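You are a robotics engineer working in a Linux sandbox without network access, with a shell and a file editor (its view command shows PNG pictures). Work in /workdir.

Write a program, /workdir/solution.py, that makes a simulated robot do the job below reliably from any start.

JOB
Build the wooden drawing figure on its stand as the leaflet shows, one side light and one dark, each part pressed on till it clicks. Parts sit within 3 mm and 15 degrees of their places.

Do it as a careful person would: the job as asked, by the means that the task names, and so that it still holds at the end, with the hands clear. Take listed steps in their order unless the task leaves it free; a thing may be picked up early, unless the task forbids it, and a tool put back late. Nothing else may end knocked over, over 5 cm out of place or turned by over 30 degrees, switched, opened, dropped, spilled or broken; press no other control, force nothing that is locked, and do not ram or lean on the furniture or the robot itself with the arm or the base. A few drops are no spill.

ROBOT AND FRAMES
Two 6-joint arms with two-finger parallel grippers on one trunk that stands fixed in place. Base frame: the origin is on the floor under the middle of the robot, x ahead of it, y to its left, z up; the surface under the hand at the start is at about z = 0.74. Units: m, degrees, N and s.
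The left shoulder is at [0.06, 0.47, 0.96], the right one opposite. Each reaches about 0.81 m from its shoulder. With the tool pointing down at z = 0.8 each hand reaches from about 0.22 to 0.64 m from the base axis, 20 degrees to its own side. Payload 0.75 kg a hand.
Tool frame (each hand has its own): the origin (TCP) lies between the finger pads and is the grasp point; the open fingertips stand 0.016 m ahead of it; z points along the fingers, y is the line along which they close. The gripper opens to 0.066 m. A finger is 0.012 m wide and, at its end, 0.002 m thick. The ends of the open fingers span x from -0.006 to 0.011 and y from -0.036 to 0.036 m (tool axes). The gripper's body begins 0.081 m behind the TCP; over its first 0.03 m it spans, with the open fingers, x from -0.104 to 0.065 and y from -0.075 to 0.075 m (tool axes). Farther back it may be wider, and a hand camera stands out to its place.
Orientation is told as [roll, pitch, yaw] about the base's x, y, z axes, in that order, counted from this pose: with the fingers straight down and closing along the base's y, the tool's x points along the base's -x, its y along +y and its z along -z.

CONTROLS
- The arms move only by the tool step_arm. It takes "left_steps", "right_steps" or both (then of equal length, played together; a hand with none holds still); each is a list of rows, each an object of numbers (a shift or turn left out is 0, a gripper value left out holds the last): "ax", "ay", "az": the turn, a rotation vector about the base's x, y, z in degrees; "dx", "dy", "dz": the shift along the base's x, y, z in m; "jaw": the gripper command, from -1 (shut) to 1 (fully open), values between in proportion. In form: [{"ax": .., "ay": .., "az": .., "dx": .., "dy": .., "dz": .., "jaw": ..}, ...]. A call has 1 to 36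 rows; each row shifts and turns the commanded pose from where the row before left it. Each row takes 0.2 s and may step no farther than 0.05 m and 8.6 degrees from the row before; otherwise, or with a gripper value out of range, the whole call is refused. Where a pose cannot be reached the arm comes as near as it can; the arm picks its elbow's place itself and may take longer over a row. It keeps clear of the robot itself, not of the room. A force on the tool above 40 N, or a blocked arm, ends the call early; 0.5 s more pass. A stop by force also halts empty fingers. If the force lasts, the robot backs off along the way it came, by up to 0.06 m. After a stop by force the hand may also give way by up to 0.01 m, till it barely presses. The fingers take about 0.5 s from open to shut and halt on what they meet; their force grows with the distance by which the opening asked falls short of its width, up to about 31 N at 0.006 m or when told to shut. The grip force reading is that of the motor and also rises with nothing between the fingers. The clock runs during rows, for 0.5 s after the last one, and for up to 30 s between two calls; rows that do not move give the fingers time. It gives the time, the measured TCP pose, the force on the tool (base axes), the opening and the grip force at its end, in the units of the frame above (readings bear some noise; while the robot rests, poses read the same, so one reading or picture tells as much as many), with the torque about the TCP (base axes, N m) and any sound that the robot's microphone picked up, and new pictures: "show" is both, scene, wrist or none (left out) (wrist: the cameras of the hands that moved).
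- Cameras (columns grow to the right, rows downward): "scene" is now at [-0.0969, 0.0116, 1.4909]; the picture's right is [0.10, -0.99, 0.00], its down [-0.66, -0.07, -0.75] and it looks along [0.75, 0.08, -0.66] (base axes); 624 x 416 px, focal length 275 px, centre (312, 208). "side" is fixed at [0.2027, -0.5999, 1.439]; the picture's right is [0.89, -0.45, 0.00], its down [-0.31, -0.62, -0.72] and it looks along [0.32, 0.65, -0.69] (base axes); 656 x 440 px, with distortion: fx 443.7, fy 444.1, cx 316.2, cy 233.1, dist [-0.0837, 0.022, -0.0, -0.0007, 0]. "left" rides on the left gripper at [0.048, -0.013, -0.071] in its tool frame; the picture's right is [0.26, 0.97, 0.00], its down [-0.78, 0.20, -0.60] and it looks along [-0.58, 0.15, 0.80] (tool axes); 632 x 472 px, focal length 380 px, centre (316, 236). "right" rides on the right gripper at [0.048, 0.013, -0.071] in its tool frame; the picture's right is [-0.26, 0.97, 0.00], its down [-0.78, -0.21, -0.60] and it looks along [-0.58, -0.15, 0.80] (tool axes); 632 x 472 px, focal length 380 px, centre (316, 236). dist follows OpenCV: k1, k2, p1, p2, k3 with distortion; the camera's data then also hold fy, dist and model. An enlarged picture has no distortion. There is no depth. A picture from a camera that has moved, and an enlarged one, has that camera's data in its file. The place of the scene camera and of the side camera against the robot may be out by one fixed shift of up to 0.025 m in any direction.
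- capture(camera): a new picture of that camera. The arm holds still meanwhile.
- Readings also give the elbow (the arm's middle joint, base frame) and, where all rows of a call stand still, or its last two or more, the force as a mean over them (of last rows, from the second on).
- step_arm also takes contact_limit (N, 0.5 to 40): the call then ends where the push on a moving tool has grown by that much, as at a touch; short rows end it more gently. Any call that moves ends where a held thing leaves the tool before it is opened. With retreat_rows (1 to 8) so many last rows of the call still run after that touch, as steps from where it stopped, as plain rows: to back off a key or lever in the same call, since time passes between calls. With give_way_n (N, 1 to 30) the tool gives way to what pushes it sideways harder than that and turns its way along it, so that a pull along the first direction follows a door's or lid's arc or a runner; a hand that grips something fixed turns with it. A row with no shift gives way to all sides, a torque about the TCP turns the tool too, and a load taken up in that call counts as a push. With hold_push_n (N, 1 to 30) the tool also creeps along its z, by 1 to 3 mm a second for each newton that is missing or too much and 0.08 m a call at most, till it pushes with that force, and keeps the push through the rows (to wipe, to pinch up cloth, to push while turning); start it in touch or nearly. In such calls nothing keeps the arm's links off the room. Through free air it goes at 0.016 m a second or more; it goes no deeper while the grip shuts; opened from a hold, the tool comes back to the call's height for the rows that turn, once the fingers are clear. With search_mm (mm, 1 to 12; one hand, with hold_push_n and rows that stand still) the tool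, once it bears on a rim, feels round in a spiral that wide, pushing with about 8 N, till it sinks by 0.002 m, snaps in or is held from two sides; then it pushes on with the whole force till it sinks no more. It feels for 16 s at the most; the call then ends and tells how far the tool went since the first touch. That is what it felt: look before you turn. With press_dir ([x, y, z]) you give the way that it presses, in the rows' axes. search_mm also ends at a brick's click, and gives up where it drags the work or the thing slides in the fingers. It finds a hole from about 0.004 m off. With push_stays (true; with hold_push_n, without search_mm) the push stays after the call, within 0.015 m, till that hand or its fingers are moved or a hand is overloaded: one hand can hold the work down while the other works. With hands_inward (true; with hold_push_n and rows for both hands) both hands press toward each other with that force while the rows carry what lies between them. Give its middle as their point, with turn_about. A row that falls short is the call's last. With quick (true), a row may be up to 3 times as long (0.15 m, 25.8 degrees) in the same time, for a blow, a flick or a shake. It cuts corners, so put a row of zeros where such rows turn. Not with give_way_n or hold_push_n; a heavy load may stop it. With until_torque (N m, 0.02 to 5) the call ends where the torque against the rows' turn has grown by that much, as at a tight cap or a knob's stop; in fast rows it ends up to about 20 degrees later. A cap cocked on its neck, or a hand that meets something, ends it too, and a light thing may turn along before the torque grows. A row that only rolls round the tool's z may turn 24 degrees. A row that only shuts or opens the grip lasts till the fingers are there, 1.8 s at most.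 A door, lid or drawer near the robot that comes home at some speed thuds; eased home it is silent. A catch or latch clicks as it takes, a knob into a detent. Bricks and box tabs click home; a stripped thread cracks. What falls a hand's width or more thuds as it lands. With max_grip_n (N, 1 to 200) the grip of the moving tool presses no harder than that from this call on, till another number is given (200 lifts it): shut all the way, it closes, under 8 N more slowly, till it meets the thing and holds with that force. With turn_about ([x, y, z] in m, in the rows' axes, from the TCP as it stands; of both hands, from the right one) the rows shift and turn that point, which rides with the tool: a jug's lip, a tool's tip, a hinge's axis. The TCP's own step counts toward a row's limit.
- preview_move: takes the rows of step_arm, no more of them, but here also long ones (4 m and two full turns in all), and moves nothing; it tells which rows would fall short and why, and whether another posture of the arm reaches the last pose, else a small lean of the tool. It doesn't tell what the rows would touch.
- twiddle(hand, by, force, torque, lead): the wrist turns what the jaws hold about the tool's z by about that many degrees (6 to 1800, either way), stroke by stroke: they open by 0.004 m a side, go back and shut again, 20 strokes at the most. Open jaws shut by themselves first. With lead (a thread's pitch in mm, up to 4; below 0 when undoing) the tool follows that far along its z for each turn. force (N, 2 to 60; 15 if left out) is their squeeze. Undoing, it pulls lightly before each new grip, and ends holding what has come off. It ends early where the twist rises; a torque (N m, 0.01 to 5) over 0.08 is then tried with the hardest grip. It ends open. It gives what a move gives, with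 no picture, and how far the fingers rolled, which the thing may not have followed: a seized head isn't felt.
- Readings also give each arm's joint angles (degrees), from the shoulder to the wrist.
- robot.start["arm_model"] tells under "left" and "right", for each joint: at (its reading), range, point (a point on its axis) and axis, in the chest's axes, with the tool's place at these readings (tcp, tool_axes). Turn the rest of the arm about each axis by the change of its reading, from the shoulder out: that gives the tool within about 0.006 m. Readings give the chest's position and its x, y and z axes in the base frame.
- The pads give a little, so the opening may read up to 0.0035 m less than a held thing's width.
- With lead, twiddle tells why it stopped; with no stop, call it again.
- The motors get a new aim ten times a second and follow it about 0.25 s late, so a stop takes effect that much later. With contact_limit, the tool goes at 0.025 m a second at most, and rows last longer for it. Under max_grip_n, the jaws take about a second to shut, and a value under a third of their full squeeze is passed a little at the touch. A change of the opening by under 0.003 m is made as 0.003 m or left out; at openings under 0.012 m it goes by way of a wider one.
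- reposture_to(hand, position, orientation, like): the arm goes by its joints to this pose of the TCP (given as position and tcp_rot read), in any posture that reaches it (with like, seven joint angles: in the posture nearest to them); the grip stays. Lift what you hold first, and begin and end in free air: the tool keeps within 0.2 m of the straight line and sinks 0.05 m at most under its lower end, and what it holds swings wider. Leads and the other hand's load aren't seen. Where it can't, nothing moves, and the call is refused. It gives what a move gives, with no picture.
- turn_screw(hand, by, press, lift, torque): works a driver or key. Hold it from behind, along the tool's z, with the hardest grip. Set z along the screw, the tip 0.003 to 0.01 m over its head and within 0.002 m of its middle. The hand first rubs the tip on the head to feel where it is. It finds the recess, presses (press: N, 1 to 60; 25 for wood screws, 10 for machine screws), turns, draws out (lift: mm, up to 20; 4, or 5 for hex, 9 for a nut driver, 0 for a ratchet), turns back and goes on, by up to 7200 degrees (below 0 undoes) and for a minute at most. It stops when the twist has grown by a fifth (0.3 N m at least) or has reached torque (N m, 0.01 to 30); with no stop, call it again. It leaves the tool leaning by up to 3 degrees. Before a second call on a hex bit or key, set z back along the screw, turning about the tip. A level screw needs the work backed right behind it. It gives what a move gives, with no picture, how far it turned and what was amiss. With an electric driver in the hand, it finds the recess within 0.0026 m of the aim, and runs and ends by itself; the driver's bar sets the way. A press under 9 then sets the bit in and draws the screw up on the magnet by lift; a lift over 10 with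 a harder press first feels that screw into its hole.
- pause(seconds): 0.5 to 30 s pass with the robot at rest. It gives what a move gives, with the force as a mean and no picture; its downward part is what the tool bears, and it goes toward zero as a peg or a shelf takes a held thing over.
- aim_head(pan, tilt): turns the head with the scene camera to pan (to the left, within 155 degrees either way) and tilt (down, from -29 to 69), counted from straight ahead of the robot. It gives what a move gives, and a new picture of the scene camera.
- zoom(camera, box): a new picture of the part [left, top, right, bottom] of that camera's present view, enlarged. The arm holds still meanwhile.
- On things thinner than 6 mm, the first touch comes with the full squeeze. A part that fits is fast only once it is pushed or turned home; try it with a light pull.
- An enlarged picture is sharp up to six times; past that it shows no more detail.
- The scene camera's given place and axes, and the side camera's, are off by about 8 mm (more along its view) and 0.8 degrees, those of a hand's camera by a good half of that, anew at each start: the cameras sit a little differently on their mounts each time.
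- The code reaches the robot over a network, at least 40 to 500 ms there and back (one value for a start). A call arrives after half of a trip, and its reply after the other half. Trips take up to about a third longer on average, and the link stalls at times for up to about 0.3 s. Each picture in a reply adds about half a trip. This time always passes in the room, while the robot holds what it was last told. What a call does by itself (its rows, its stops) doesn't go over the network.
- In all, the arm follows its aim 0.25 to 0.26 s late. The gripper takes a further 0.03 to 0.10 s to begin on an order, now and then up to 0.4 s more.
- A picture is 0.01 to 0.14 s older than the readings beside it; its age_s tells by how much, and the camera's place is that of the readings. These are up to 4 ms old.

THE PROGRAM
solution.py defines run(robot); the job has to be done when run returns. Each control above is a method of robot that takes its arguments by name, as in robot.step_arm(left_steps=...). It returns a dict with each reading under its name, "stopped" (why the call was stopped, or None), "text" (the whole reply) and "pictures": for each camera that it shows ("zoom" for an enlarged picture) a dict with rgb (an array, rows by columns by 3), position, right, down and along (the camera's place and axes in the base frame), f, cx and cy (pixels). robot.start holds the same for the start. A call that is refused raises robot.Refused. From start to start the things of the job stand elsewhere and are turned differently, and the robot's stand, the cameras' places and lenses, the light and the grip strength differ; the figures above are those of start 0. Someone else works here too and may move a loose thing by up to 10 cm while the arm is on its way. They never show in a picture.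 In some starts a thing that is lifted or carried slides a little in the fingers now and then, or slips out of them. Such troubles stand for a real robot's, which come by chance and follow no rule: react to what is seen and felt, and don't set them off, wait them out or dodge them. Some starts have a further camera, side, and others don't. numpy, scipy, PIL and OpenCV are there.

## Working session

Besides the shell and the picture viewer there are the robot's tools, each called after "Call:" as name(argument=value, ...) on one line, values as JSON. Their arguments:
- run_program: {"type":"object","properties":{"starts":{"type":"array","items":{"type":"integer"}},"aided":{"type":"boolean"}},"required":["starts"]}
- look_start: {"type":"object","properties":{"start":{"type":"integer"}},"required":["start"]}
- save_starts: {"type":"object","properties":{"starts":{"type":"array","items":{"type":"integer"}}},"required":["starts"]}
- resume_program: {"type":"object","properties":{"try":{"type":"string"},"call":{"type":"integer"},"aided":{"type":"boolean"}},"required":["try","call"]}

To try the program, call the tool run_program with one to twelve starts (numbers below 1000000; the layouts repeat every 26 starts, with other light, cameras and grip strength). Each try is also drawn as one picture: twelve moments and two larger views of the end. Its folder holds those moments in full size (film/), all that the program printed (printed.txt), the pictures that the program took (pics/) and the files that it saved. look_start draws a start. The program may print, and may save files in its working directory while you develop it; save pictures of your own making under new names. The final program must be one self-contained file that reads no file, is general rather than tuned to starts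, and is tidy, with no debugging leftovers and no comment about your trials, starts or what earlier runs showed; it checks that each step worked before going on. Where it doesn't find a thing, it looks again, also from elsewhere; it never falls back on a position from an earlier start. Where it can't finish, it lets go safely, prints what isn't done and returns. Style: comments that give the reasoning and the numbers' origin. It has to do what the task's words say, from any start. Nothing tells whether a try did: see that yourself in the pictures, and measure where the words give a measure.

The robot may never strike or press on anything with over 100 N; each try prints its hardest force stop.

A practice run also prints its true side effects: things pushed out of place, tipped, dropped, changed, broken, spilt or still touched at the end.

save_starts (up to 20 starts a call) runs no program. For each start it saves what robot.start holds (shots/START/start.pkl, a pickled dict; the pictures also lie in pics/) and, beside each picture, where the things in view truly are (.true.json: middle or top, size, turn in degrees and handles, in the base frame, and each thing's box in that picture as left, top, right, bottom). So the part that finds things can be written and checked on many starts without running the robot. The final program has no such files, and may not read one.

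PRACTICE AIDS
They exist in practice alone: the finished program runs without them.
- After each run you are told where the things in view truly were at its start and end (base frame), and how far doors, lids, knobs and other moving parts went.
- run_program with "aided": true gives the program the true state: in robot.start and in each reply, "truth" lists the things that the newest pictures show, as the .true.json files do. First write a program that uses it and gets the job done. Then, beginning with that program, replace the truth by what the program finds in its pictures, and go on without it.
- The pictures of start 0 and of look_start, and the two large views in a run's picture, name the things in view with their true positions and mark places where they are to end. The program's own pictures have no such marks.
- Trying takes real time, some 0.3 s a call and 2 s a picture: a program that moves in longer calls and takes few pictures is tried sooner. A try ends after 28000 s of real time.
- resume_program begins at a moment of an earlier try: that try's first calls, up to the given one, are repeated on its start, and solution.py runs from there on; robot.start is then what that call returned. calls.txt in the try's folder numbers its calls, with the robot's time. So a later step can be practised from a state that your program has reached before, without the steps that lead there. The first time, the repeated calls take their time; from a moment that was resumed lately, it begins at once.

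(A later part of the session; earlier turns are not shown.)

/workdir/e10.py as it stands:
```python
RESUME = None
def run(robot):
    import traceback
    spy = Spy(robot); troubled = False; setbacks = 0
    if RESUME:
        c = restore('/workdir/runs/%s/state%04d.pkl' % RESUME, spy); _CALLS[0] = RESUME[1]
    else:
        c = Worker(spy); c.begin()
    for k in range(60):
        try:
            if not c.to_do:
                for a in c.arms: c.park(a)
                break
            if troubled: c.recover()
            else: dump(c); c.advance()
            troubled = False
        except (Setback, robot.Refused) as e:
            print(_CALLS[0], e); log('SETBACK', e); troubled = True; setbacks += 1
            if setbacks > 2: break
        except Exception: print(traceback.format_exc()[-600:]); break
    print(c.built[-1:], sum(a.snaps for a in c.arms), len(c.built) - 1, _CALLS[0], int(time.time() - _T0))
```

View /workdir/v/m.png

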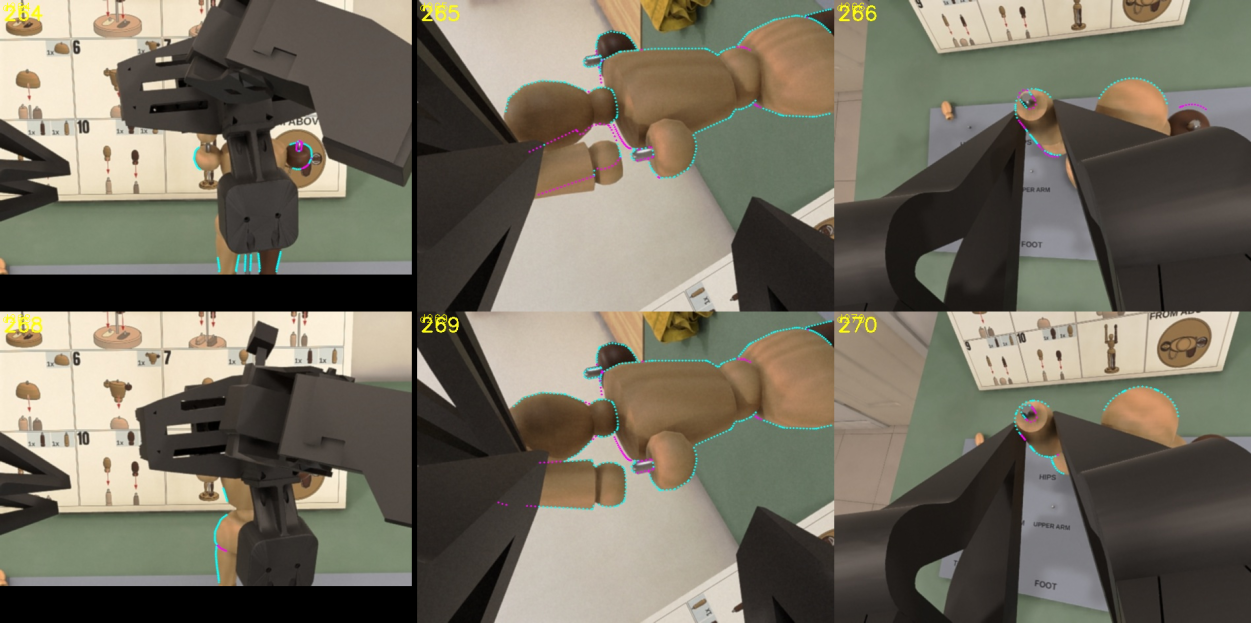

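```bash
cd /workdir; ls; wc -l src/*.py e10.py
```

```text
a2.py
a4.py
a5.py
a6.py
a7.py
a8.py
a9.py
ba.pkl
build.sh
dev.py
e1.py
e10.py
e11.py
e2.py
e3.py
e4.py
e5.py
e6.py
e7.py
e8.py
e9.py
fingerfit.py
fingerfit2.py
fits.pkl
kin.py
lg.py
mkstates.py
mont.py
pics
plot.py
rawv.py
runs
shapeba.py
shapefit.py
shapes0.py
shots
solution.py
src
src_ctx5
st.py
start0
states
sub.py
t1.py
t2.py
t3.py
t4.py
t_survey.py
v
    95 src/a_geo.py
   158 src/b_shapes.py
   278 src/c_vision.py
   231 src/d_arm.py
   279 src/e_survey.py
   402 src/f_plan.py
   272 src/g_cell.py
   104 src/h_job.py
   329 src/i_work.py
    56 src/z_debug.py
    21 e10.py
  2225 total
```

```bash
cd /workdir; cat src/a_geo.py src/b_shapes.py
```

```text
import collections
import functools
import itertools

import cv2
import numpy as np
from scipy.sparse.csgraph import dijkstra
from scipy.spatial import ConvexHull, KDTree
from scipy.spatial.transform import Rotation

MM = 1e-3
DEG = np.pi / 180
UP = np.array([0.0, 0.0, 1.0])
ORIGIN = np.zeros(3)


# ---------------------------------------------------------------------------
# Poses (4 x 4 matrices)
# ---------------------------------------------------------------------------

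def unit(v):
    v = np.asarray(v, float)
    return v / (np.linalg.norm(v, axis=-1, keepdims=True) + 1e-12)


def pose(rot=None, at=(0, 0, 0)):
    out = np.eye(4)
    if rot is not None:
        out[:3, :3] = rot
    out[:3, 3] = at
    return out


def shift(x=0.0, y=0.0, z=0.0):
    return pose(None, (x, y, z))


def turn(vector, about=(0, 0, 0)):
    """The turn by a rotation vector about a point."""
    rot = cv2.Rodrigues(np.array(vector, float))[0]
    return pose(rot, about - rot @ np.asarray(about, float))


def rx(angle):
    return turn((angle, 0, 0))


def ry(angle):
    return turn((0, angle, 0))


def rz(angle):
    return turn((0, 0, angle))


def rotvec(T):
    return Rotation.from_matrix(T[:3, :3]).as_rotvec()


def inv(T):
    return np.linalg.inv(T)


def apply(T, points):
    return np.asarray(points, float) @ T[:3, :3].T + T[:3, 3]


def frame(z, x, at=(0, 0, 0)):
    """The pose with this z axis whose x axis is nearest to x."""
    z = unit(z)
    x = unit(np.asarray(x, float) - z * (z @ x))
    return pose(np.column_stack([x, np.cross(z, x), z]), at)


def swing(a, b):
    """The rotation vector of the shortest turn from direction a to b."""
    axis = np.cross(unit(a), unit(b))
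    return unit(axis) * np.arctan2(np.linalg.norm(axis), unit(a) @ unit(b))


def angle(a, b):
    return np.linalg.norm(swing(a, b))


def gap(A, B):
    """Distance and angle between two poses."""
    return np.linalg.norm(A[:3, 3] - B[:3, 3]), np.linalg.norm(rotvec(inv(A) @ B))


def blend(A, B, share):
    """The pose that share of the straight way from A to B."""
    rot = turn(rotvec(B @ inv(A)) * share)[:3, :3] @ A[:3, :3]
    return pose(rot, A[:3, 3] + share * (B[:3, 3] - A[:3, 3]))


# ---------------------------------------------------------------------------
# Shapes
# ---------------------------------------------------------------------------
# Sizes are in mm, measured from the outlines in close-up pictures. A part's frame has its origin
# at the mouth of its hole and z up along the figure; x runs from the light side to the dark one,
# and the toes point along -y. Turned pieces are given as (height, radius).

PROFILES = {
    "pin": [(0, 2.0), (6.6, 2.0), (8, 1.0)],
    "shin ball": [(0, 5.8), (2, 6.9), (4.5, 7.1), (6.8, 6.75), (9.5, 5.2)],
    "shin": [(9.7, 5.9), (10.6, 6.2), (29, 8.0), (41.4, 8.9), (51.4, 8.3), (56, 6.4)],
    "thigh ball": [(0, 6.6), (2.3, 8), (5.5, 8.4), (8.1, 7.9), (11.2, 6.1)],
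    "thigh": [(10.9, 6.3), (11.9, 7.9), (32.2, 10.1), (46, 11.1), (57, 10.5), (62, 8.2)],
    "upper arm ball": [(0, 6.5), (2.6, 8), (5.5, 8.3), (8, 7.9), (10.7, 6.4)],
    "upper arm": [(11, 6.9), (12, 9.1), (44.5, 7.2), (48, 5.8)],
    "forearm ball": [(0, 5.4), (2, 6.5), (4.2, 6.8), (6.5, 6.4), (8.7, 5.1)],
    "forearm": [(8.8, 5.3), (9.8, 6.5), (33, 5.65), (36, 4.4)],
    "hand ball": [(0, 5.4), (2, 6.5), (4.2, 6.8), (6.5, 6.4), (9.6, 5), (12.8, 3.9)],
    "hand": [(10, 6.5), (16, 9.1), (24, 9.45), (31.9, 7.5), (36, 3.4)],
    "hips": [(0, 29.2), (3.2, 31), (11.9, 31), (24, 27), (32.3, 19.7)],
    "chest ball": [(0, 10), (4, 12.3), (7.8, 13), (12.5, 12.3), (16, 9.7)],
    "chest": [(15, 17.3), (18.2, 21), (41, 26.7), (55, 28.6), (63, 25.8)],
    "shoulder": [(42.5, 3.6), (45, 7.7), (47.2, 9.5), (52.8, 11.2), (58, 10.4), (59.5, 8)],
    "head ball": [(0, 5.8), (2.2, 7.1), (4.9, 7.6), (7.4, 7.3), (10, 5.7)],
    "head": [(8.6, 6.1), (15.2, 10.1), (19, 12.3), (28, 14.55), (35.7, 14), (42.6, 10.3), (46, 4)],
    "stand": [(0, 55), (14.7, 55), (18, 51.7)],
    "rod": [(18, 2.5), (160, 2.5), (162, 1.6)],
}
# Depth over width of the pieces that are oval.
OVAL = {"hand": 0.51, "hips": 0.54, "chest": 0.57}
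# Corners (half width, y, height) of a foot and of its print on the stand.
FOOT = [(5.1, 11.8, 0), (7.7, 6.6, 0), (8.4, -17.6, 0), (5.7, -28.4, 0), (0.6, -31.3, 0),
        (5.6, 12, 0.9), (8.4, 6.7, 1), (9.05, -18, 1), (6.2, -29, 1), (0.7, -32, 1),
        (5.6, 12, 14), (8.4, 6.7, 13.9), (9.05, -18, 11.8), (6.2, -29, 9.6), (0.7, -32, 9.1),
        (4.35, 9.7, 16), (6.7, 5.4, 16), (7.1, -17.5, 14.1), (3.75, -29.2, 11.7)]
PRINT = [(6.5, 13, 18.1), (9.5, 6.3, 18.1), (10.3, -18.2, 18.1), (7.3, -30, 18.1), (0.4, -33.5, 18.1)]
LEGS, SHOULDERS, PIN = 19.0, 37.5, 8.0
# The board that the kit lies on: its size, and its parking pins as (across, along) from its middle.
BOARD = (250, 600, 9)
BOARD_PINS = ([(9, s * v) for s in (-1, 1) for v in (110, 185, 255)]
              + [(-70, s * v) for s in (-1, 1) for v in (185, 255)] + [(86, -135), (86, 221)])
TABLE = 0.74
FLOOR = TABLE + BOARD[2] * MM


class Piece:
    """A convex piece: its corners, its faces' planes, and what it looks like."""

    def __init__(self, corners, stuff):
        self.points, self.stuff = np.asarray(corners, float) * MM, stuff
        planes = ConvexHull(self.points, qhull_options="QJ").equations
        self.planes = planes[np.unique(planes.round(3), axis=0, return_index=True)[1]]

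    def outside(self, points):
        """How far points lie outside, at least (below 0: inside)."""
        return (points @ self.planes[:, :3].T + self.planes[:, 3]).max(-1)


def turned(name, stuff, x=0.0, z=0.0):
    height, radius = np.array(PROFILES[name], float).T[..., None]
    around = np.linspace(0, 2 * np.pi, int(np.clip(radius.max() * 4, 12, 56)) // 4 * 4, endpoint=False)
    rings = [x + radius * np.cos(around), radius * OVAL.get(name, 1) * np.sin(around), z + height + 0 * around]
    return Piece(np.stack(rings, -1).reshape(-1, 3), stuff)


def mirrored(corners, stuff, x=0.0):
    return Piece(np.vstack([corners, np.multiply(corners, (-1, 1, 1))]) + (x, 0, 0), stuff)


def box(xs, ys, zs, stuff="black"):
    return Piece(list(itertools.product(xs, ys, zs)), stuff)


def kind_of(name):
    return name.replace("light ", "").replace("dark ", "")


def height_of(name):
    """Where a part's pin begins (mm)."""
    return 16 if "foot" in name else PROFILES[kind_of(name)][-1][0]


def pieces_of(name):
    kind, wood, top = kind_of(name), "dark" if "dark" in name else "light", height_of(name)
    if kind == "stand":
        return [turned("stand", wood), turned("rod", "metal"),
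                mirrored(PRINT, "cream", -LEGS), turned("pin", "metal", -LEGS, top),
                mirrored(PRINT, "dark", LEGS), turned("pin", "metal", LEGS, top)]
    out = [mirrored(FOOT, wood)] if kind == "foot" else [turned(k, wood) for k in (kind, kind + " ball") if k in PROFILES]
    if kind not in ("hand", "head"):
        out.append(turned("pin", "metal", 0, top))
    if kind == "chest":
        for x, stuff in ((-SHOULDERS, "light"), (SHOULDERS, "dark")):
            out += [turned("shoulder", stuff, x), turned("pin", "metal", x, height_of("shoulder"))]
    return out


class Thing:
    """Rigid pieces with a pose."""

    def __init__(self, name, T, pieces=None):
        self.name, self.T = name, T
        self.pieces = pieces or SHAPES[name]
        self.points = np.vstack([piece.points for piece in self.pieces])
        solid = np.vstack([piece.points for piece in self.pieces if piece.stuff != "metal"])
        self.middle = (solid.min(0) + solid.max(0)) / 2
        self.score, self.seen, self.merit = 0.0, 0, 0.0

    @property
    def centre(self):
        return apply(self.T, self.middle)


def both(*kinds):
    return [shade + kind for kind in kinds for shade in ("light ", "dark ")]


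# The leaflet's order.
ORDER = ["stand"] + both("foot", "shin", "thigh") + ["hips", "chest", "head"] + both("upper arm", "forearm", "hand")
SHAPES = {name: pieces_of(name) for name in ORDER}


# What each kind is pressed onto.
BEARERS = {"foot": "stand", "shin": "foot", "thigh": "shin", "hips": "thigh", "chest": "hips", "head": "chest",
           "upper arm": "chest", "forearm": "upper arm", "hand": "forearm"}


def bearers_of(name):
    other = "dark" if "light" in name else "light" if "dark" in name else "neither"
    return [below for below in ORDER if kind_of(below) == BEARERS.get(kind_of(name)) and other not in below]


def seat_of(name):
    """A part's place in the stand's frame."""
    if name == "stand":
        return np.eye(4)
    kind, below = kind_of(name), bearers_of(name)[0]
    x = (SHOULDERS if "arm" in kind or kind == "hand" else LEGS) * (("dark" in name) - ("light" in name))
    return shift(x * MM, 0, seat_of(below)[2, 3] + height_of("shoulder" if kind == "upper arm" else below) * MM)


# A finger's edges, as (z, half width, distance beyond half the opening). Its middle lies at x = 2.4.
FINGER = [(16, 4.6, 0.1), (16, 5.7, 0.9), (-14, 14.5, 2.7), (-14, 11.6, 14.7), (-60, 30, 7), (-60, 28, 36)]
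PADS = 2.4
# The rest of a hand, from its outline (x, z) and half width: rail, camera, bracket opposite the camera, wrist.
HAND_BODY = [Piece([(x, side * half, z) for x, z in outline for side in (-1, 1)], "black") for outline, half in (
    ([(-38, -81), (30, -81), (30, -112), (-38, -112)], 75),
    ([(65, -83), (57, -70), (40, -79), (25, -88), (48, -93)], 24),
    ([(-106, -92), (-117, -116), (-74, -141), (-36, -138), (-36, -110)], 25),
    ([(-36, -112), (36, -112), (36, -235), (-36, -235)], 36))]


@functools.cache
def fingers(opening, edges=6):
    return [Piece([(PADS + s * half, side * (opening / MM / 2 + y), z) for z, half, y in FINGER[:edges] for s in (-1, 1)],
                  "black") for side in (-1, 1)]
```

```bash
cd /workdir; cat src/c_vision.py
```

```text
# ---------------------------------------------------------------------------
# Pictures and outline fitting
# ---------------------------------------------------------------------------

def ramp(value, low, high):
    return np.clip((value - low) / (high - low), 0, 1)


def woodness(rgb):
    """How much colours look like either wood.

    Both woods have red over blue by 0.45 to 0.7 (log); board, table, paper and gripper stay under
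    0.3. Yellow things are told by their green, which is far over their blue.
    """
    r, g, b = np.moveaxis(np.log(rgb + 8), -1, 0)
    return ramp(r - b, 0.22, 0.42) * ramp(r - g, 0.02, 0.12) * ramp(g - b, 0.68, 0.55)


class View:
    """A picture with its camera. T is the camera's pose (x right, y down, z along)."""

    def __init__(self, picture):
        rot = np.column_stack([picture[k] for k in ("right", "down", "along")])
        self.T = pose(Rotation.from_matrix(rot).as_matrix(), picture["position"])
        self.f = picture["f"]
        # The given centre counts from the picture's corner, array indices from the first pixel's middle.
        self.centre = np.array([picture["cx"], picture["cy"]]) - 0.5
        self.rgb = cv2.GaussianBlur(picture["rgb"].astype(np.float32), (0, 0), 0.8)
        self.size = np.array(self.rgb.shape[1::-1])
        self.wood = woodness(self.rgb).astype(np.float32)

    def project(self, points):
        """Pixels and depths of points."""
        local = apply(inv(self.T), points)
        depth = np.maximum(local[..., 2], 0.005)
        return local[..., :2] / depth[..., None] * self.f + self.centre, depth

    def ray(self, pixels):
        pixels = np.asarray(pixels, float)
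        local = np.concatenate([(pixels - self.centre) / self.f, np.ones(pixels.shape[:-1] + (1,))], -1)
        return local @ self.T[:3, :3].T

    def on_plane(self, pixels, z):
        ray = self.ray(pixels)
        return self.T[:3, 3] + ray * ((z - self.T[2, 3]) / ray[..., 2:])

    def holds(self, pixels, border=0):
        return ((pixels > border) & (pixels < self.size - 1 - border)).all(-1)


def sample(image, pixels):
    pixels = pixels.astype(np.float32)
    return cv2.remap(image, pixels[..., 0], pixels[..., 1], cv2.INTER_LINEAR, borderMode=cv2.BORDER_REPLICATE)


class Hull:
    """The outline of one piece of a thing in a view."""

    def __init__(self, view, thing, piece):
        self.thing, self.piece = thing, piece
        points = apply(thing.T, piece.points)
        pixels, depth = view.project(points)
        self.low, self.high = pixels.min(0), pixels.max(0)
        self.shows = depth.max() > 0.02 and (self.high > 0).all() and (self.low < view.size).all()
        self.ahead = depth.min() > 0.01
        self.index = cv2.convexHull(pixels.astype(np.float32), returnPoints=False)[:, 0]
        self.points, self.corners, self.depth = points[self.index], pixels[self.index], depth[self.index]
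        self.edges = np.roll(self.corners, -1, 0) - self.corners
        self.normals = unit(self.edges[:, ::-1] * [1, -1])
        self.offsets = (self.normals * self.corners).sum(1)
        self.eye = apply(inv(thing.T), view.T[:3, 3])

    def outside(self, pixels):
        """How far pixels lie outside (below 0: inside)."""
        return (pixels @ self.normals.T - self.offsets).max(1)

    def hides(self, points):
        """Whether points that show within the outline lie behind every face that looks at the camera."""
        planes = self.piece.planes
        planes = planes[planes[:, :3] @ self.eye + planes[:, 3] > 0]
        return (apply(inv(self.thing.T), points) @ planes[:, :3].T + planes[:, 3] < -0.05 * MM).all(1)

    def walk(self, spacing):
        """Points spaced evenly along the outline, with their edges' numbers and shares along these."""
        lengths = np.linalg.norm(np.roll(self.points, -1, 0) - self.points, axis=1)
        ends = np.cumsum(lengths)
        way = np.arange(spacing / 2, ends[-1], max(spacing, ends[-1] / 200))
        edge = np.searchsorted(ends, way)
        share = 1 - (ends[edge] - way) / lengths[edge]
        return self.points[edge] + share[:, None] * (np.roll(self.points, -1, 0) - self.points)[edge], edge, share


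class Outline:
    """Points on the visible outlines of things in a view, one every 1.5 mm. Screens only hide."""

    def __init__(self, view, things, screens=()):
        self.view = view
        hulls = [Hull(view, thing, piece) for thing in [*things, *screens] for piece in thing.pieces]
        hulls = [hull for hull in hulls if hull.shows and (hull.ahead or hull.thing.name != "body")]
        found = [(np.zeros((0, 3)), np.zeros((0, 2)), np.zeros(0, int))]
        for k, hull in enumerate(hulls):
            if hull.thing in things and hull.ahead:
                places, edge, _ = hull.walk(1.5 * MM)
                found.append((places, hull.normals[edge], np.full(len(edge), k)))
        places, normals, source = map(np.concatenate, zip(*found))
        stuff = np.array([hull.piece.stuff for hull in hulls] + [""])[source]
        owner = np.array([things.index(hull.thing) if hull.thing in things else -1 for hull in hulls] + [-1])[source]
        pixels, depth = view.project(places)
        keep = view.holds(pixels, 4)
        for k, hull in enumerate(hulls):
            # Edges within 0.7 mm of what may hide them can't be told from its own.
            margin = max(1.5, 0.7 * MM * view.f / hull.depth.mean()) * (2 if hull.thing in screens else 1)
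            near = np.flatnonzero(keep & (source != k) & (pixels > hull.low - margin).all(1)
                                  & (pixels < hull.high + margin).all(1))
            if not len(near):
                continue
            out = hull.outside(pixels[near])
            own = owner[near] == (things.index(hull.thing) if hull.thing in things else -1)
            seam = own & (stuff[near] == hull.piece.stuff) & (hull.outside(pixels[near] + normals[near]) < 1)
            inside = places[near].copy()
            rim = out > -1
            if rim.any():
                inward = unit(hull.corners.mean(0) - pixels[near[rim]]) * (out[rim, None] + 1.5) * 1.5
                inside[rim] = view.T[:3, 3] + view.ray(pixels[near[rim]] + inward) * depth[near[rim], None]
            keep[near[seam | ((out < np.where(own, 0, margin)) & hull.hides(inside))]] = False
        self.places, self.pixels, self.normals = places[keep], pixels[keep], normals[keep]
        self.stuff, self.owner, self.scale = stuff[keep], owner[keep], view.f / depth[keep]

    def edges(self, way):
        """How strong, and how like the expected one, an edge is at these distances (pixels) along each normal."""
        step = way[1] - way[0]
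        inset, span = max(2, int(round(2 / step))), max(1, int(round(1 / step)))
        way = way[0] + np.arange(-inset, len(way) + inset) * step
        line = self.pixels[:, None] + way[None, :, None] * self.normals[:, None]
        side = self.normals[:, None, ::-1] * [1, -1] * max(1.2, step / 2)
        rgb = sum(sample(self.view.rgb, line + k * side) for k in (-1, 0, 1)) / 3
        wood = sample(self.view.wood, line)
        at = np.arange(inset, len(way) - inset)
        inner, outer = np.log(rgb[:, at - inset] + 8), np.log(rgb[:, at + inset] + 8)
        strength = np.linalg.norm(rgb[:, at + span] - rgb[:, at - span], axis=2)
        strength /= (rgb[:, at - inset] + rgb[:, at + inset]).mean(2) / 2 + 30
        more = np.moveaxis(inner - outer, 2, 0)
        wood_in, wood_out = wood[:, at - inset], wood[:, at + inset]
        # Wood has to lie inside its edge, with something less red outside or, if it is dark, paler.
        wooden = wood_in * np.maximum(0.25, np.maximum(1 - wood_out, ramp(more[0] - more[2], 0.08, 0.25)))
        like = {"light": wooden * ramp(inner[..., 0], 3.9, 4.4),
                "dark": np.maximum(wooden * ramp(more[0], 1.0, 0.6), wood_in * ramp(-more[0], 0.2, 0.5)),
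                "cream": ramp(more[2], 0.05, 0.25),
                "metal": 0.5 * (1 - 0.8 * wood_in),
                "black": ramp(-more[1], 0.15, 0.6) * ramp(inner[..., 1], 4.6, 4.2),
                "board": ramp(more[2] - more[1], 0.03, 0.1) * (1 - wood_out)}
        likeness = sum((self.stuff == stuff)[:, None] * value for stuff, value in like.items())
        return strength, cv2.blur(likeness.astype(np.float32), (3, 1))

    def find(self, reach):
        """The nearest fitting edge within reach (m) of each point: how far out it lies (m), and how sure that is."""
        reach = np.maximum(reach * self.scale, 2.5)
        step = max(0.5, np.median(reach) / 14)
        way = np.arange(-1, 2 * int(np.median(reach) * 1.3 / step) + 2) * step
        way -= way.mean()
        strength, likeness = self.edges(way)
        rank = np.sqrt(strength) * likeness * np.exp(-0.5 * (way / reach[:, None]) ** 2)
        rows = np.arange(len(reach))
        best = rank[:, 1:-1].argmax(1) + 1
        sure = ramp(rank[rows, best], 0.04, 0.35)
        for _ in range(2):
            uphill = np.stack([strength[rows, best + k] for k in (-1, 0, 1)]).argmax(0) - 1
            best = np.clip(best + uphill, 1, len(way) - 2)
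        before, peak, after = (strength[rows, best + k] for k in (-1, 0, 1))
        fine = np.clip(0.5 * (after - before) / np.maximum(2 * peak - before - after, 1e-6), -1, 1)
        return (way[best] + fine * step) / self.scale, sure * ramp(peak, 0.03, 0.12)

    def slopes(self):
        """How far the points move along their normals for each metre that they are shifted."""
        local = apply(inv(self.view.T), self.places)
        along = -(self.normals * local[:, :2]).sum(1) / local[:, 2]
        return np.column_stack([self.normals, along]) @ self.view.T[:3, :3].T


class Slack:
    """One way in which poses may be wrong: the members move together about a hinge, by these sigmas."""

    def __init__(self, members, hinge, shifts, turns):
        self.members, self.hinge = members, hinge
        self.sigma = np.r_[np.broadcast_to(shifts, 3) * MM, np.broadcast_to(turns, 3) * DEG]
        self.used = np.zeros(6)

    def move(self, step):
        change = self.hinge @ shift(*step[:3]) @ turn(step[3:]) @ inv(self.hinge)
        for member in self.members:
            member.T = change @ member.T
        self.hinge = shift(*(self.hinge[:3, :3] @ step[:3])) @ self.hinge
        self.used += step


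def fit(views, things, slacks, reaches, screens=()):
    """Takes up the slacks so that the things' outlines lie on the pictures' edges.

    Each round looks for edges within the next of the reaches (mm). Leaves in each thing the share
    of its outline that found its edge (score), and gives the covariance of the slacks.
    """
    prior = np.diag(np.concatenate([slack.sigma for slack in slacks]) ** -2)
    known = prior
    for reach in np.multiply(reaches, MM):
        rows = []
        for view in views:
            line = Outline(view, things, screens)
            if not len(line.places):
                continue
            g = line.slopes()
            columns = []
            for slack in slacks:
                sign = np.array([thing in slack.members for thing in things])[line.owner] * 1.0 - (view in slack.members)
                lever = np.cross(line.places - slack.hinge[:3, 3], g)
                columns += [sign[:, None] * (part @ slack.hinge[:3, :3]) for part in (g, lever)]
            rows.append((np.hstack(columns), *line.find(reach), line.scale, line.owner))
        if not rows:
            break
        J, miss, sure, scale, owner = map(np.concatenate, zip(*rows))
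        # Edges are good to 0.4 pixels and shapes to 0.15 mm, but their errors hold over three points or so.
        noise = np.hypot(0.4 / scale, 0.15 * MM)
        spread = np.maximum(reach / 3, 1.5 * noise)
        used = np.concatenate([slack.used for slack in slacks])
        step = np.zeros(len(used))
        for _ in range(4):
            weight = sure / (1 + ((miss - J @ step) / spread) ** 2) ** 2 / (3 * np.maximum(noise, reach / 6) ** 2)
            known = J.T @ (J * weight[:, None]) + prior
            step = np.linalg.solve(known, J.T @ (weight * miss) - prior @ used)
        for slack, share in zip(slacks, step.reshape(-1, 6)):
            slack.move(share)
        agree = np.minimum(2 * sure, 1) * np.exp(-0.5 * ((miss - J @ step) / (2 * noise)) ** 2)
        for k, thing in enumerate(things):
            mine = owner == k
            thing.score, thing.seen = agree[mine].sum() / (mine.sum() + 3), mine.sum()
    return np.linalg.inv(known)


def matches(view, things, screens, shifts):
    """How well the things' outlines would lie on wooden edges after each of these shifts."""
    line = Outline(view, things, screens)
    wooden = np.flatnonzero((line.stuff == "light") | (line.stuff == "dark"))
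    if len(wooden) < 15:
        return np.zeros(len(shifts))
    wooden = wooden[::len(wooden) // 400 + 1]
    # Work at about a pixel a millimetre.
    shrink = min(1.0, 1000 / np.median(line.scale[wooden]))
    rgb, wood = (cv2.resize(image, None, fx=shrink, fy=shrink, interpolation=cv2.INTER_AREA) for image in (view.rgb, view.wood))
    middle = line.places[wooden].mean(0)
    offsets = np.round(np.clip((view.project(middle + shifts)[0] - view.project(middle)[0]) * shrink, -200, 200)).astype(int)
    level = rgb.mean(2) + 30
    across, down = (cv2.Sobel(rgb, -1, k, 1 - k) / 4 for k in (1, 0))
    r = np.abs(offsets).max()
    total = np.zeros((2 * r + 1, 2 * r + 1), np.float32)
    bins = np.round(np.arctan2(*line.normals[wooden].T[::-1]) / (np.pi / 6)).astype(int) % 12
    for k in set(bins):
        c, s = np.cos(k * np.pi / 6), np.sin(k * np.pi / 6)
        inner, outer = (cut(wood, (round(side * 2 * c), round(side * 2 * s)), wood.shape[::-1]) for side in (-1, 1))
        edge = np.minimum(np.linalg.norm(c * across + s * down, axis=2) / level, 0.25) * inner * (1 - 0.65 * outer)
        edge = np.pad(cv2.GaussianBlur(edge, (0, 0), 1.3), r + 1)
        for u, v in np.round((line.pixels[wooden[bins == k]] + 0.5) * shrink + 0.5).astype(int):
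            total += edge[v:v + 2 * r + 1, u:u + 2 * r + 1]
    return total[offsets[:, 1] + r, offsets[:, 0] + r] / np.sqrt(len(wooden))


def search(views, things, screens, reach):
    """The shift, up to reach (m), that lays the things' outlines best on wooden edges. One view tells no depth."""
    way = np.arange(-reach, reach, MM)
    shifts = np.stack(np.meshgrid(way, way, way if len(views) > 1 else 0), -1).reshape(-1, 3) @ views[0].T[:3, :3].T
    total = sum(matches(view, things, screens, shifts) for view in views) + 1e-6
    return shifts[(total * np.exp(-0.3 * (shifts ** 2).sum(1) / reach ** 2)).argmax()]


def cut(image, corner, size):
    """A window (column, row; width, height) of a map, with zeros beyond its border."""
    return cv2.warpAffine(image, np.float32([[1, 0, -corner[0]], [0, 1, -corner[1]]]), (int(size[0]), int(size[1])),
                          flags=cv2.INTER_NEAREST)
```

```bash
cd /workdir; cat src/d_arm.py
```

```text
# ---------------------------------------------------------------------------
# The arms
# ---------------------------------------------------------------------------

# Link lengths, from robot.start["arm_model"]: elbow offset, upper arm, forearm, wrist to TCP.
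ELBOW, UPPER, FORE, HAND = 0.0595, 0.3, 0.3, 0.1998
# Joint ranges less a margin. The wrist always bends the same way and the elbow never straightens,
# so that no path crosses a singular posture.
RANGES = np.radians([[-168, 168], [-95, 68.5], [27, 173], [-168, 168], [19, 120], [-168, 168]])
# The joints' stiffness (N m a radian), from how far they yield to a known load.
STIFFNESS = np.array([230, 185, 230, 60, 75, 40])
STROKE = 0.066


class Setback(Exception):
    """A step didn't work; the message says what was seen or felt."""


def axis_turns(axis, angles):
    """Rotation matrices about the y (1) or z (2) axis."""
    i, j = (axis + 1) % 3, (axis + 2) % 3
    out = np.zeros(np.shape(angles) + (3, 3))
    out[..., axis, axis] = 1
    out[..., i, i] = out[..., j, j] = np.cos(angles)
    out[..., j, i] = np.sin(angles)
    out[..., i, j] = -np.sin(angles)
    return out


class Arm:
    """One arm. Its commanded pose is tracked as joint angles (aim), beside the read ones (q)."""

    def __init__(self, robot, name):
        self.robot, self.name = robot, name
        self.side = 1 if name == "left" else -1
        self.shoulder = np.add(robot.start["chest position"], robot.start["arm_model"][name]["point"][1])
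        # How many more joints have been heard to snap home than to pop loose during this arm's moves.
        self.snaps = 0
        self.note(robot.start)
        # What has been learnt of the joints' sag, and where and which way the last short move was to take them.
        self.aim, self.trim, self.last = self.q, np.zeros(6), None
        # The camera's pose on the tool as it is given, and as it is measured.
        self.lens = View(robot.start["pictures"][name])
        self.mount = self.camera = inv(self.T) @ self.lens.T
        # What the pictures add to the read pose: a shift (base axes) and a turn (tool axes).
        self.off, self.askew = np.zeros(3), np.eye(4)
        self.sightings = []
        # Whether a stop has left the command unknown.
        self.adrift = False
        # The thing held, its pose in the tool's frame, its weight, and the tool's pose where it was taken.
        self.load, self.grip, self.weight, self.source = None, None, 0.0, None

    def note(self, reply):
        """Takes over this arm's readings."""
        key = self.name + "_"
        rot = Rotation.from_euler("xyz", reply[key + "tcp_rot"], degrees=True).as_matrix() * [-1, 1, -1]
        self.note_pose(pose(rot, reply[key + "position"]))
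        self.opening = reply[key + "finger_gap"]
        self.force = np.array(reply.get(key + "mean force", reply[key + "force"]))
        heard = str(reply.get("heard"))
        self.snaps += heard.count("snap") - heard.count("pop")
        return reply

    def note_pose(self, T):
        self.T, self.q = T, self.joints(T, anyhow=True)

    def where(self):
        """Where the tool is believed to be."""
        return shift(*self.off) @ self.T @ self.askew

    def reading(self, T):
        """What the tool's pose reads when it is at T."""
        return shift(*-self.off) @ T @ inv(self.askew)

    def seen_at(self, T):
        self.off = T[:3, 3] - self.T[:3, 3]
        self.askew = turn(rotvec(inv(self.T) @ T))
        self.sightings.append(np.r_[self.q, self.off, rotvec(self.askew)])

    def recall(self, q):
        """Expects the tool to be off as it was seen to be in like postures."""
        if self.sightings:
            seen = np.array(self.sightings)
            weights = (np.linalg.norm((seen[:, :6] - q) * (1, 1, 1, 1, 1, 0.3), axis=1) + 0.2) ** -6
            mean = np.average(seen[:, 6:], axis=0, weights=weights)
            self.off, self.askew = mean[:3], turn(mean[3:])

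    def links(self, q):
        """The elbows, wrists and tool poses at these joint angles."""
        q = np.moveaxis(np.asarray(q), -1, 0)
        rot = axis_turns(2, -self.side * q[0]) @ axis_turns(1, q[1])
        elbow = self.shoulder + rot @ [ELBOW, 0, UPPER]
        rot = rot @ axis_turns(1, q[2])
        wrist = elbow + rot[..., 2] * FORE
        rot = rot @ axis_turns(2, -self.side * q[3]) @ axis_turns(1, q[4]) @ axis_turns(2, -self.side * q[5])
        T = np.zeros(q.shape[1:] + (4, 4))
        T[..., :3, :3], T[..., :3, 3], T[..., 3, 3] = rot, wrist + rot[..., 2] * HAND, 1
        return elbow, wrist, T

    def tool(self, q):
        return self.links(q)[2]

    def cloud(self):
        """Points on hand, load and forearm."""
        pieces = [*HAND_BODY, *fingers(round(self.opening, 2))]
        corners = [piece.points for piece in pieces] + ([apply(self.grip, self.load.points[::20])] if self.load else [])
        local = np.vstack([(points[:, None] * share + points * (1 - share)).reshape(-1, 3) for points in corners for share in (0.25, 0.5)])
        elbow, wrist, _ = self.links(self.q)
        around = np.vstack([np.eye(3), -np.eye(3)]) * 0.04
        local = local[np.unique(np.round(local / 0.012), axis=0, return_index=True)[1]]
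        return np.vstack([apply(self.where(), local), (np.linspace(elbow, wrist, 12)[:, None] + around).reshape(-1, 3)])

    def joints(self, T, anyhow=False):
        """The joint angles for tool poses; NaN where they are out of range."""
        x, y, z = np.moveaxis(T[..., :3, 3] - HAND * T[..., :3, 2] - self.shoulder, -1, 0)
        upper, kink = np.hypot(ELBOW, UPPER), np.arctan2(ELBOW, UPPER)
        bend = np.arccos(np.clip((x * x + y * y + z * z - upper ** 2 - FORE ** 2) / (2 * upper * FORE), -1, 1))
        heading = np.arctan2(y, x)
        lift = np.arctan2(np.hypot(x, y), z) - np.arctan2(FORE * np.sin(bend), upper + FORE * np.cos(bend)) - kink
        rest = axis_turns(1, -lift - bend - kink) @ axis_turns(2, -heading) @ T[..., :3, :3]
        q = np.stack([-self.side * heading, lift, bend + kink,
                      -self.side * np.arctan2(rest[..., 1, 2], rest[..., 0, 2]),
                      np.arccos(np.clip(rest[..., 2, 2], -1, 1)),
                      -self.side * np.arctan2(rest[..., 2, 1], -rest[..., 2, 0])], -1)
        inside = ((q >= RANGES[:, 0]) & (q <= RANGES[:, 1])).all(-1, keepdims=True)
        return q if anyhow else np.where(inside, q, np.nan)

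    def slopes(self, q, at=(0, 0, 0)):
        """How a point on the tool shifts for each radian of each joint (a column each)."""
        return ((self.tool(q + np.eye(6) * 1e-5) - self.tool(q))[:, :3] @ np.r_[at, 1]).T / 1e-5

    def lag(self, q, way):
        """How far the command has to lead each joint that comes to rest at q, going this way (-1, 0, 1).

        Gravity sags shoulder and elbow, and friction grows with the same load (both measured by
        stepping the joints to and fro).
        """
        elbow, wrist, T = self.links(q)
        out = unit((wrist - self.shoulder) * [1, 1, 0])
        reach = (0.7 * wrist + 0.3 * T[:3, 3] - self.shoulder) @ out
        fore = (0.7 * wrist + 0.3 * T[:3, 3] - elbow) @ out
        levers = self.slopes(q)[2]
        sag = np.array([0, -2.35 * reach, -1.9 * fore, 2.8 * levers[3], 2.3 * levers[4], 0])
        play = np.array([0.3, 0.1 + 1.35 * reach, 0.2 + 1.1 * fore, 0.16, 0.14, 0.28])
        return (sag + way * play) * DEG + self.trim + levers * self.weight / STIFFNESS

    def thrust(self, q, at):
        """How much further the command has to lead to push down with a newton, without twist, at a point (tool frame)."""
        return -self.slopes(q, at)[2] / STIFFNESS

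    def rows(self, path, pace):
        """Rows that take the command along straight lines in joint space."""
        out = []
        for q0, q1 in zip([self.aim] + path, path):
            probe = self.tool(np.linspace(q0, q1, 9))
            far, turned = 8 * np.max([gap(A, B) for A, B in zip(probe, probe[1:])], axis=0)
            count = int(max(far / 0.04, max(turned, np.abs(q1 - q0).max()) / (7 * DEG)) / pace) + 1
            poses = self.tool(np.linspace(q0, q1, count + 1))
            for A, B in zip(poses, poses[1:]):
                step = np.r_[B[:3, 3] - A[:3, 3], rotvec(B @ inv(A)) / DEG]
                out.append(dict(zip(("dx", "dy", "dz", "ax", "ay", "az"), step.tolist())))
        return out

    def step(self, rows):
        reply = self.note(self.robot.step_arm(**{self.name + "_steps": rows}))
        # A row that falls short ends the call, too. Either leaves the command where the arm got to.
        if reply["stopped"] or "out of reach" in reply["text"]:
            self.aim, self.adrift = self.q, True
            raise Setback(f"the {self.name} arm was stopped ({reply['stopped'] or 'out of reach'})")

    def drive(self, path, pace=1.0):
        """Takes the command through these joint angles."""
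        rows = self.rows(list(path), pace)
        for first in range(0, len(rows), 36):
            self.step(rows[first:first + 36])
        self.aim = path[-1]

    def anchor(self, q):
        """Sets the command to q outright. Needed after calls that move it by themselves; in free air only."""
        T = self.tool(q)
        rot = Rotation.from_matrix(T[:3, :3] * [-1, 1, -1]).as_euler("xyz", degrees=True)
        self.note(self.robot.reposture_to(hand=self.name, position=T[:3, 3].tolist(), orientation=rot.tolist(),
                                          like=np.insert(q / DEG, 2, 0).tolist()))
        self.aim, self.adrift = q, False

    def slide(self, goals, pace):
        """Goes through joint angles that lie close together.

        A joint that turns back first has to take up its friction. That is done on the spot, or else
        the joints would set off one after the other and swing the tool some millimetres aside. A joint
        that is to stay is aimed at the middle of its friction, where it sticks.
        """
        path, q = [], self.q
        for goal in goals:
            way = np.sign(goal - q) * (np.abs(goal - q) > 0.02 * DEG)
            lead = self.lag(goal, way)
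            path += [q + lead, goal + lead]
            q = goal
        self.drive(path, pace)
        self.last = way, goal
        # Each call scatters by 0.1 to 0.3 degrees a joint, so little of one miss is taken for a steady one.
        self.trim = self.trim + 0.15 * np.abs(way) * np.clip(goal - self.q, -0.4 * DEG, 0.4 * DEG)

    def reach(self, *poses, pace=0.4):
        """Takes the tool through poses that lie close together. It ends within a millimetre or two."""
        self.slide([self.joints(self.reading(T), anyhow=True) for T in poses], pace)

    def nudge(self, at, goal, above, slop):
        """Moves a point on the tool so that the shoulder's lift alone will take it down to a goal, from this far above.

        Only joints that are off by more than the slop (mm: across, along that way) turn; the fewer
        do, the less the tool scatters. Tells whether none had to.
        """
        slopes = self.slopes(self.q, at)[:, :3]
        miss = goal - apply(self.where(), at)
        change = np.linalg.solve(slopes, miss)
        change *= np.abs(change) * np.linalg.norm(np.cross(slopes.T, unit(slopes[:, 1])), axis=1) > slop[0] * MM
        rise = (miss - slopes @ change)[2] + above
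        if not change.any() and abs(rise) < slop[1] * MM:
            return True
        change[1] = rise / slopes[2, 1]
        self.slide([self.q + np.r_[change, 0, 0, 0]], 0.25)
        return False

    def settle(self, at, goal, above, slop):
        return any(self.nudge(at, goal, above, slop) for _ in range(7))

    def jaws(self, opening):
        self.step([{"jaw": float(np.clip(2 * opening / STROKE - 1, -1, 1))}])
```

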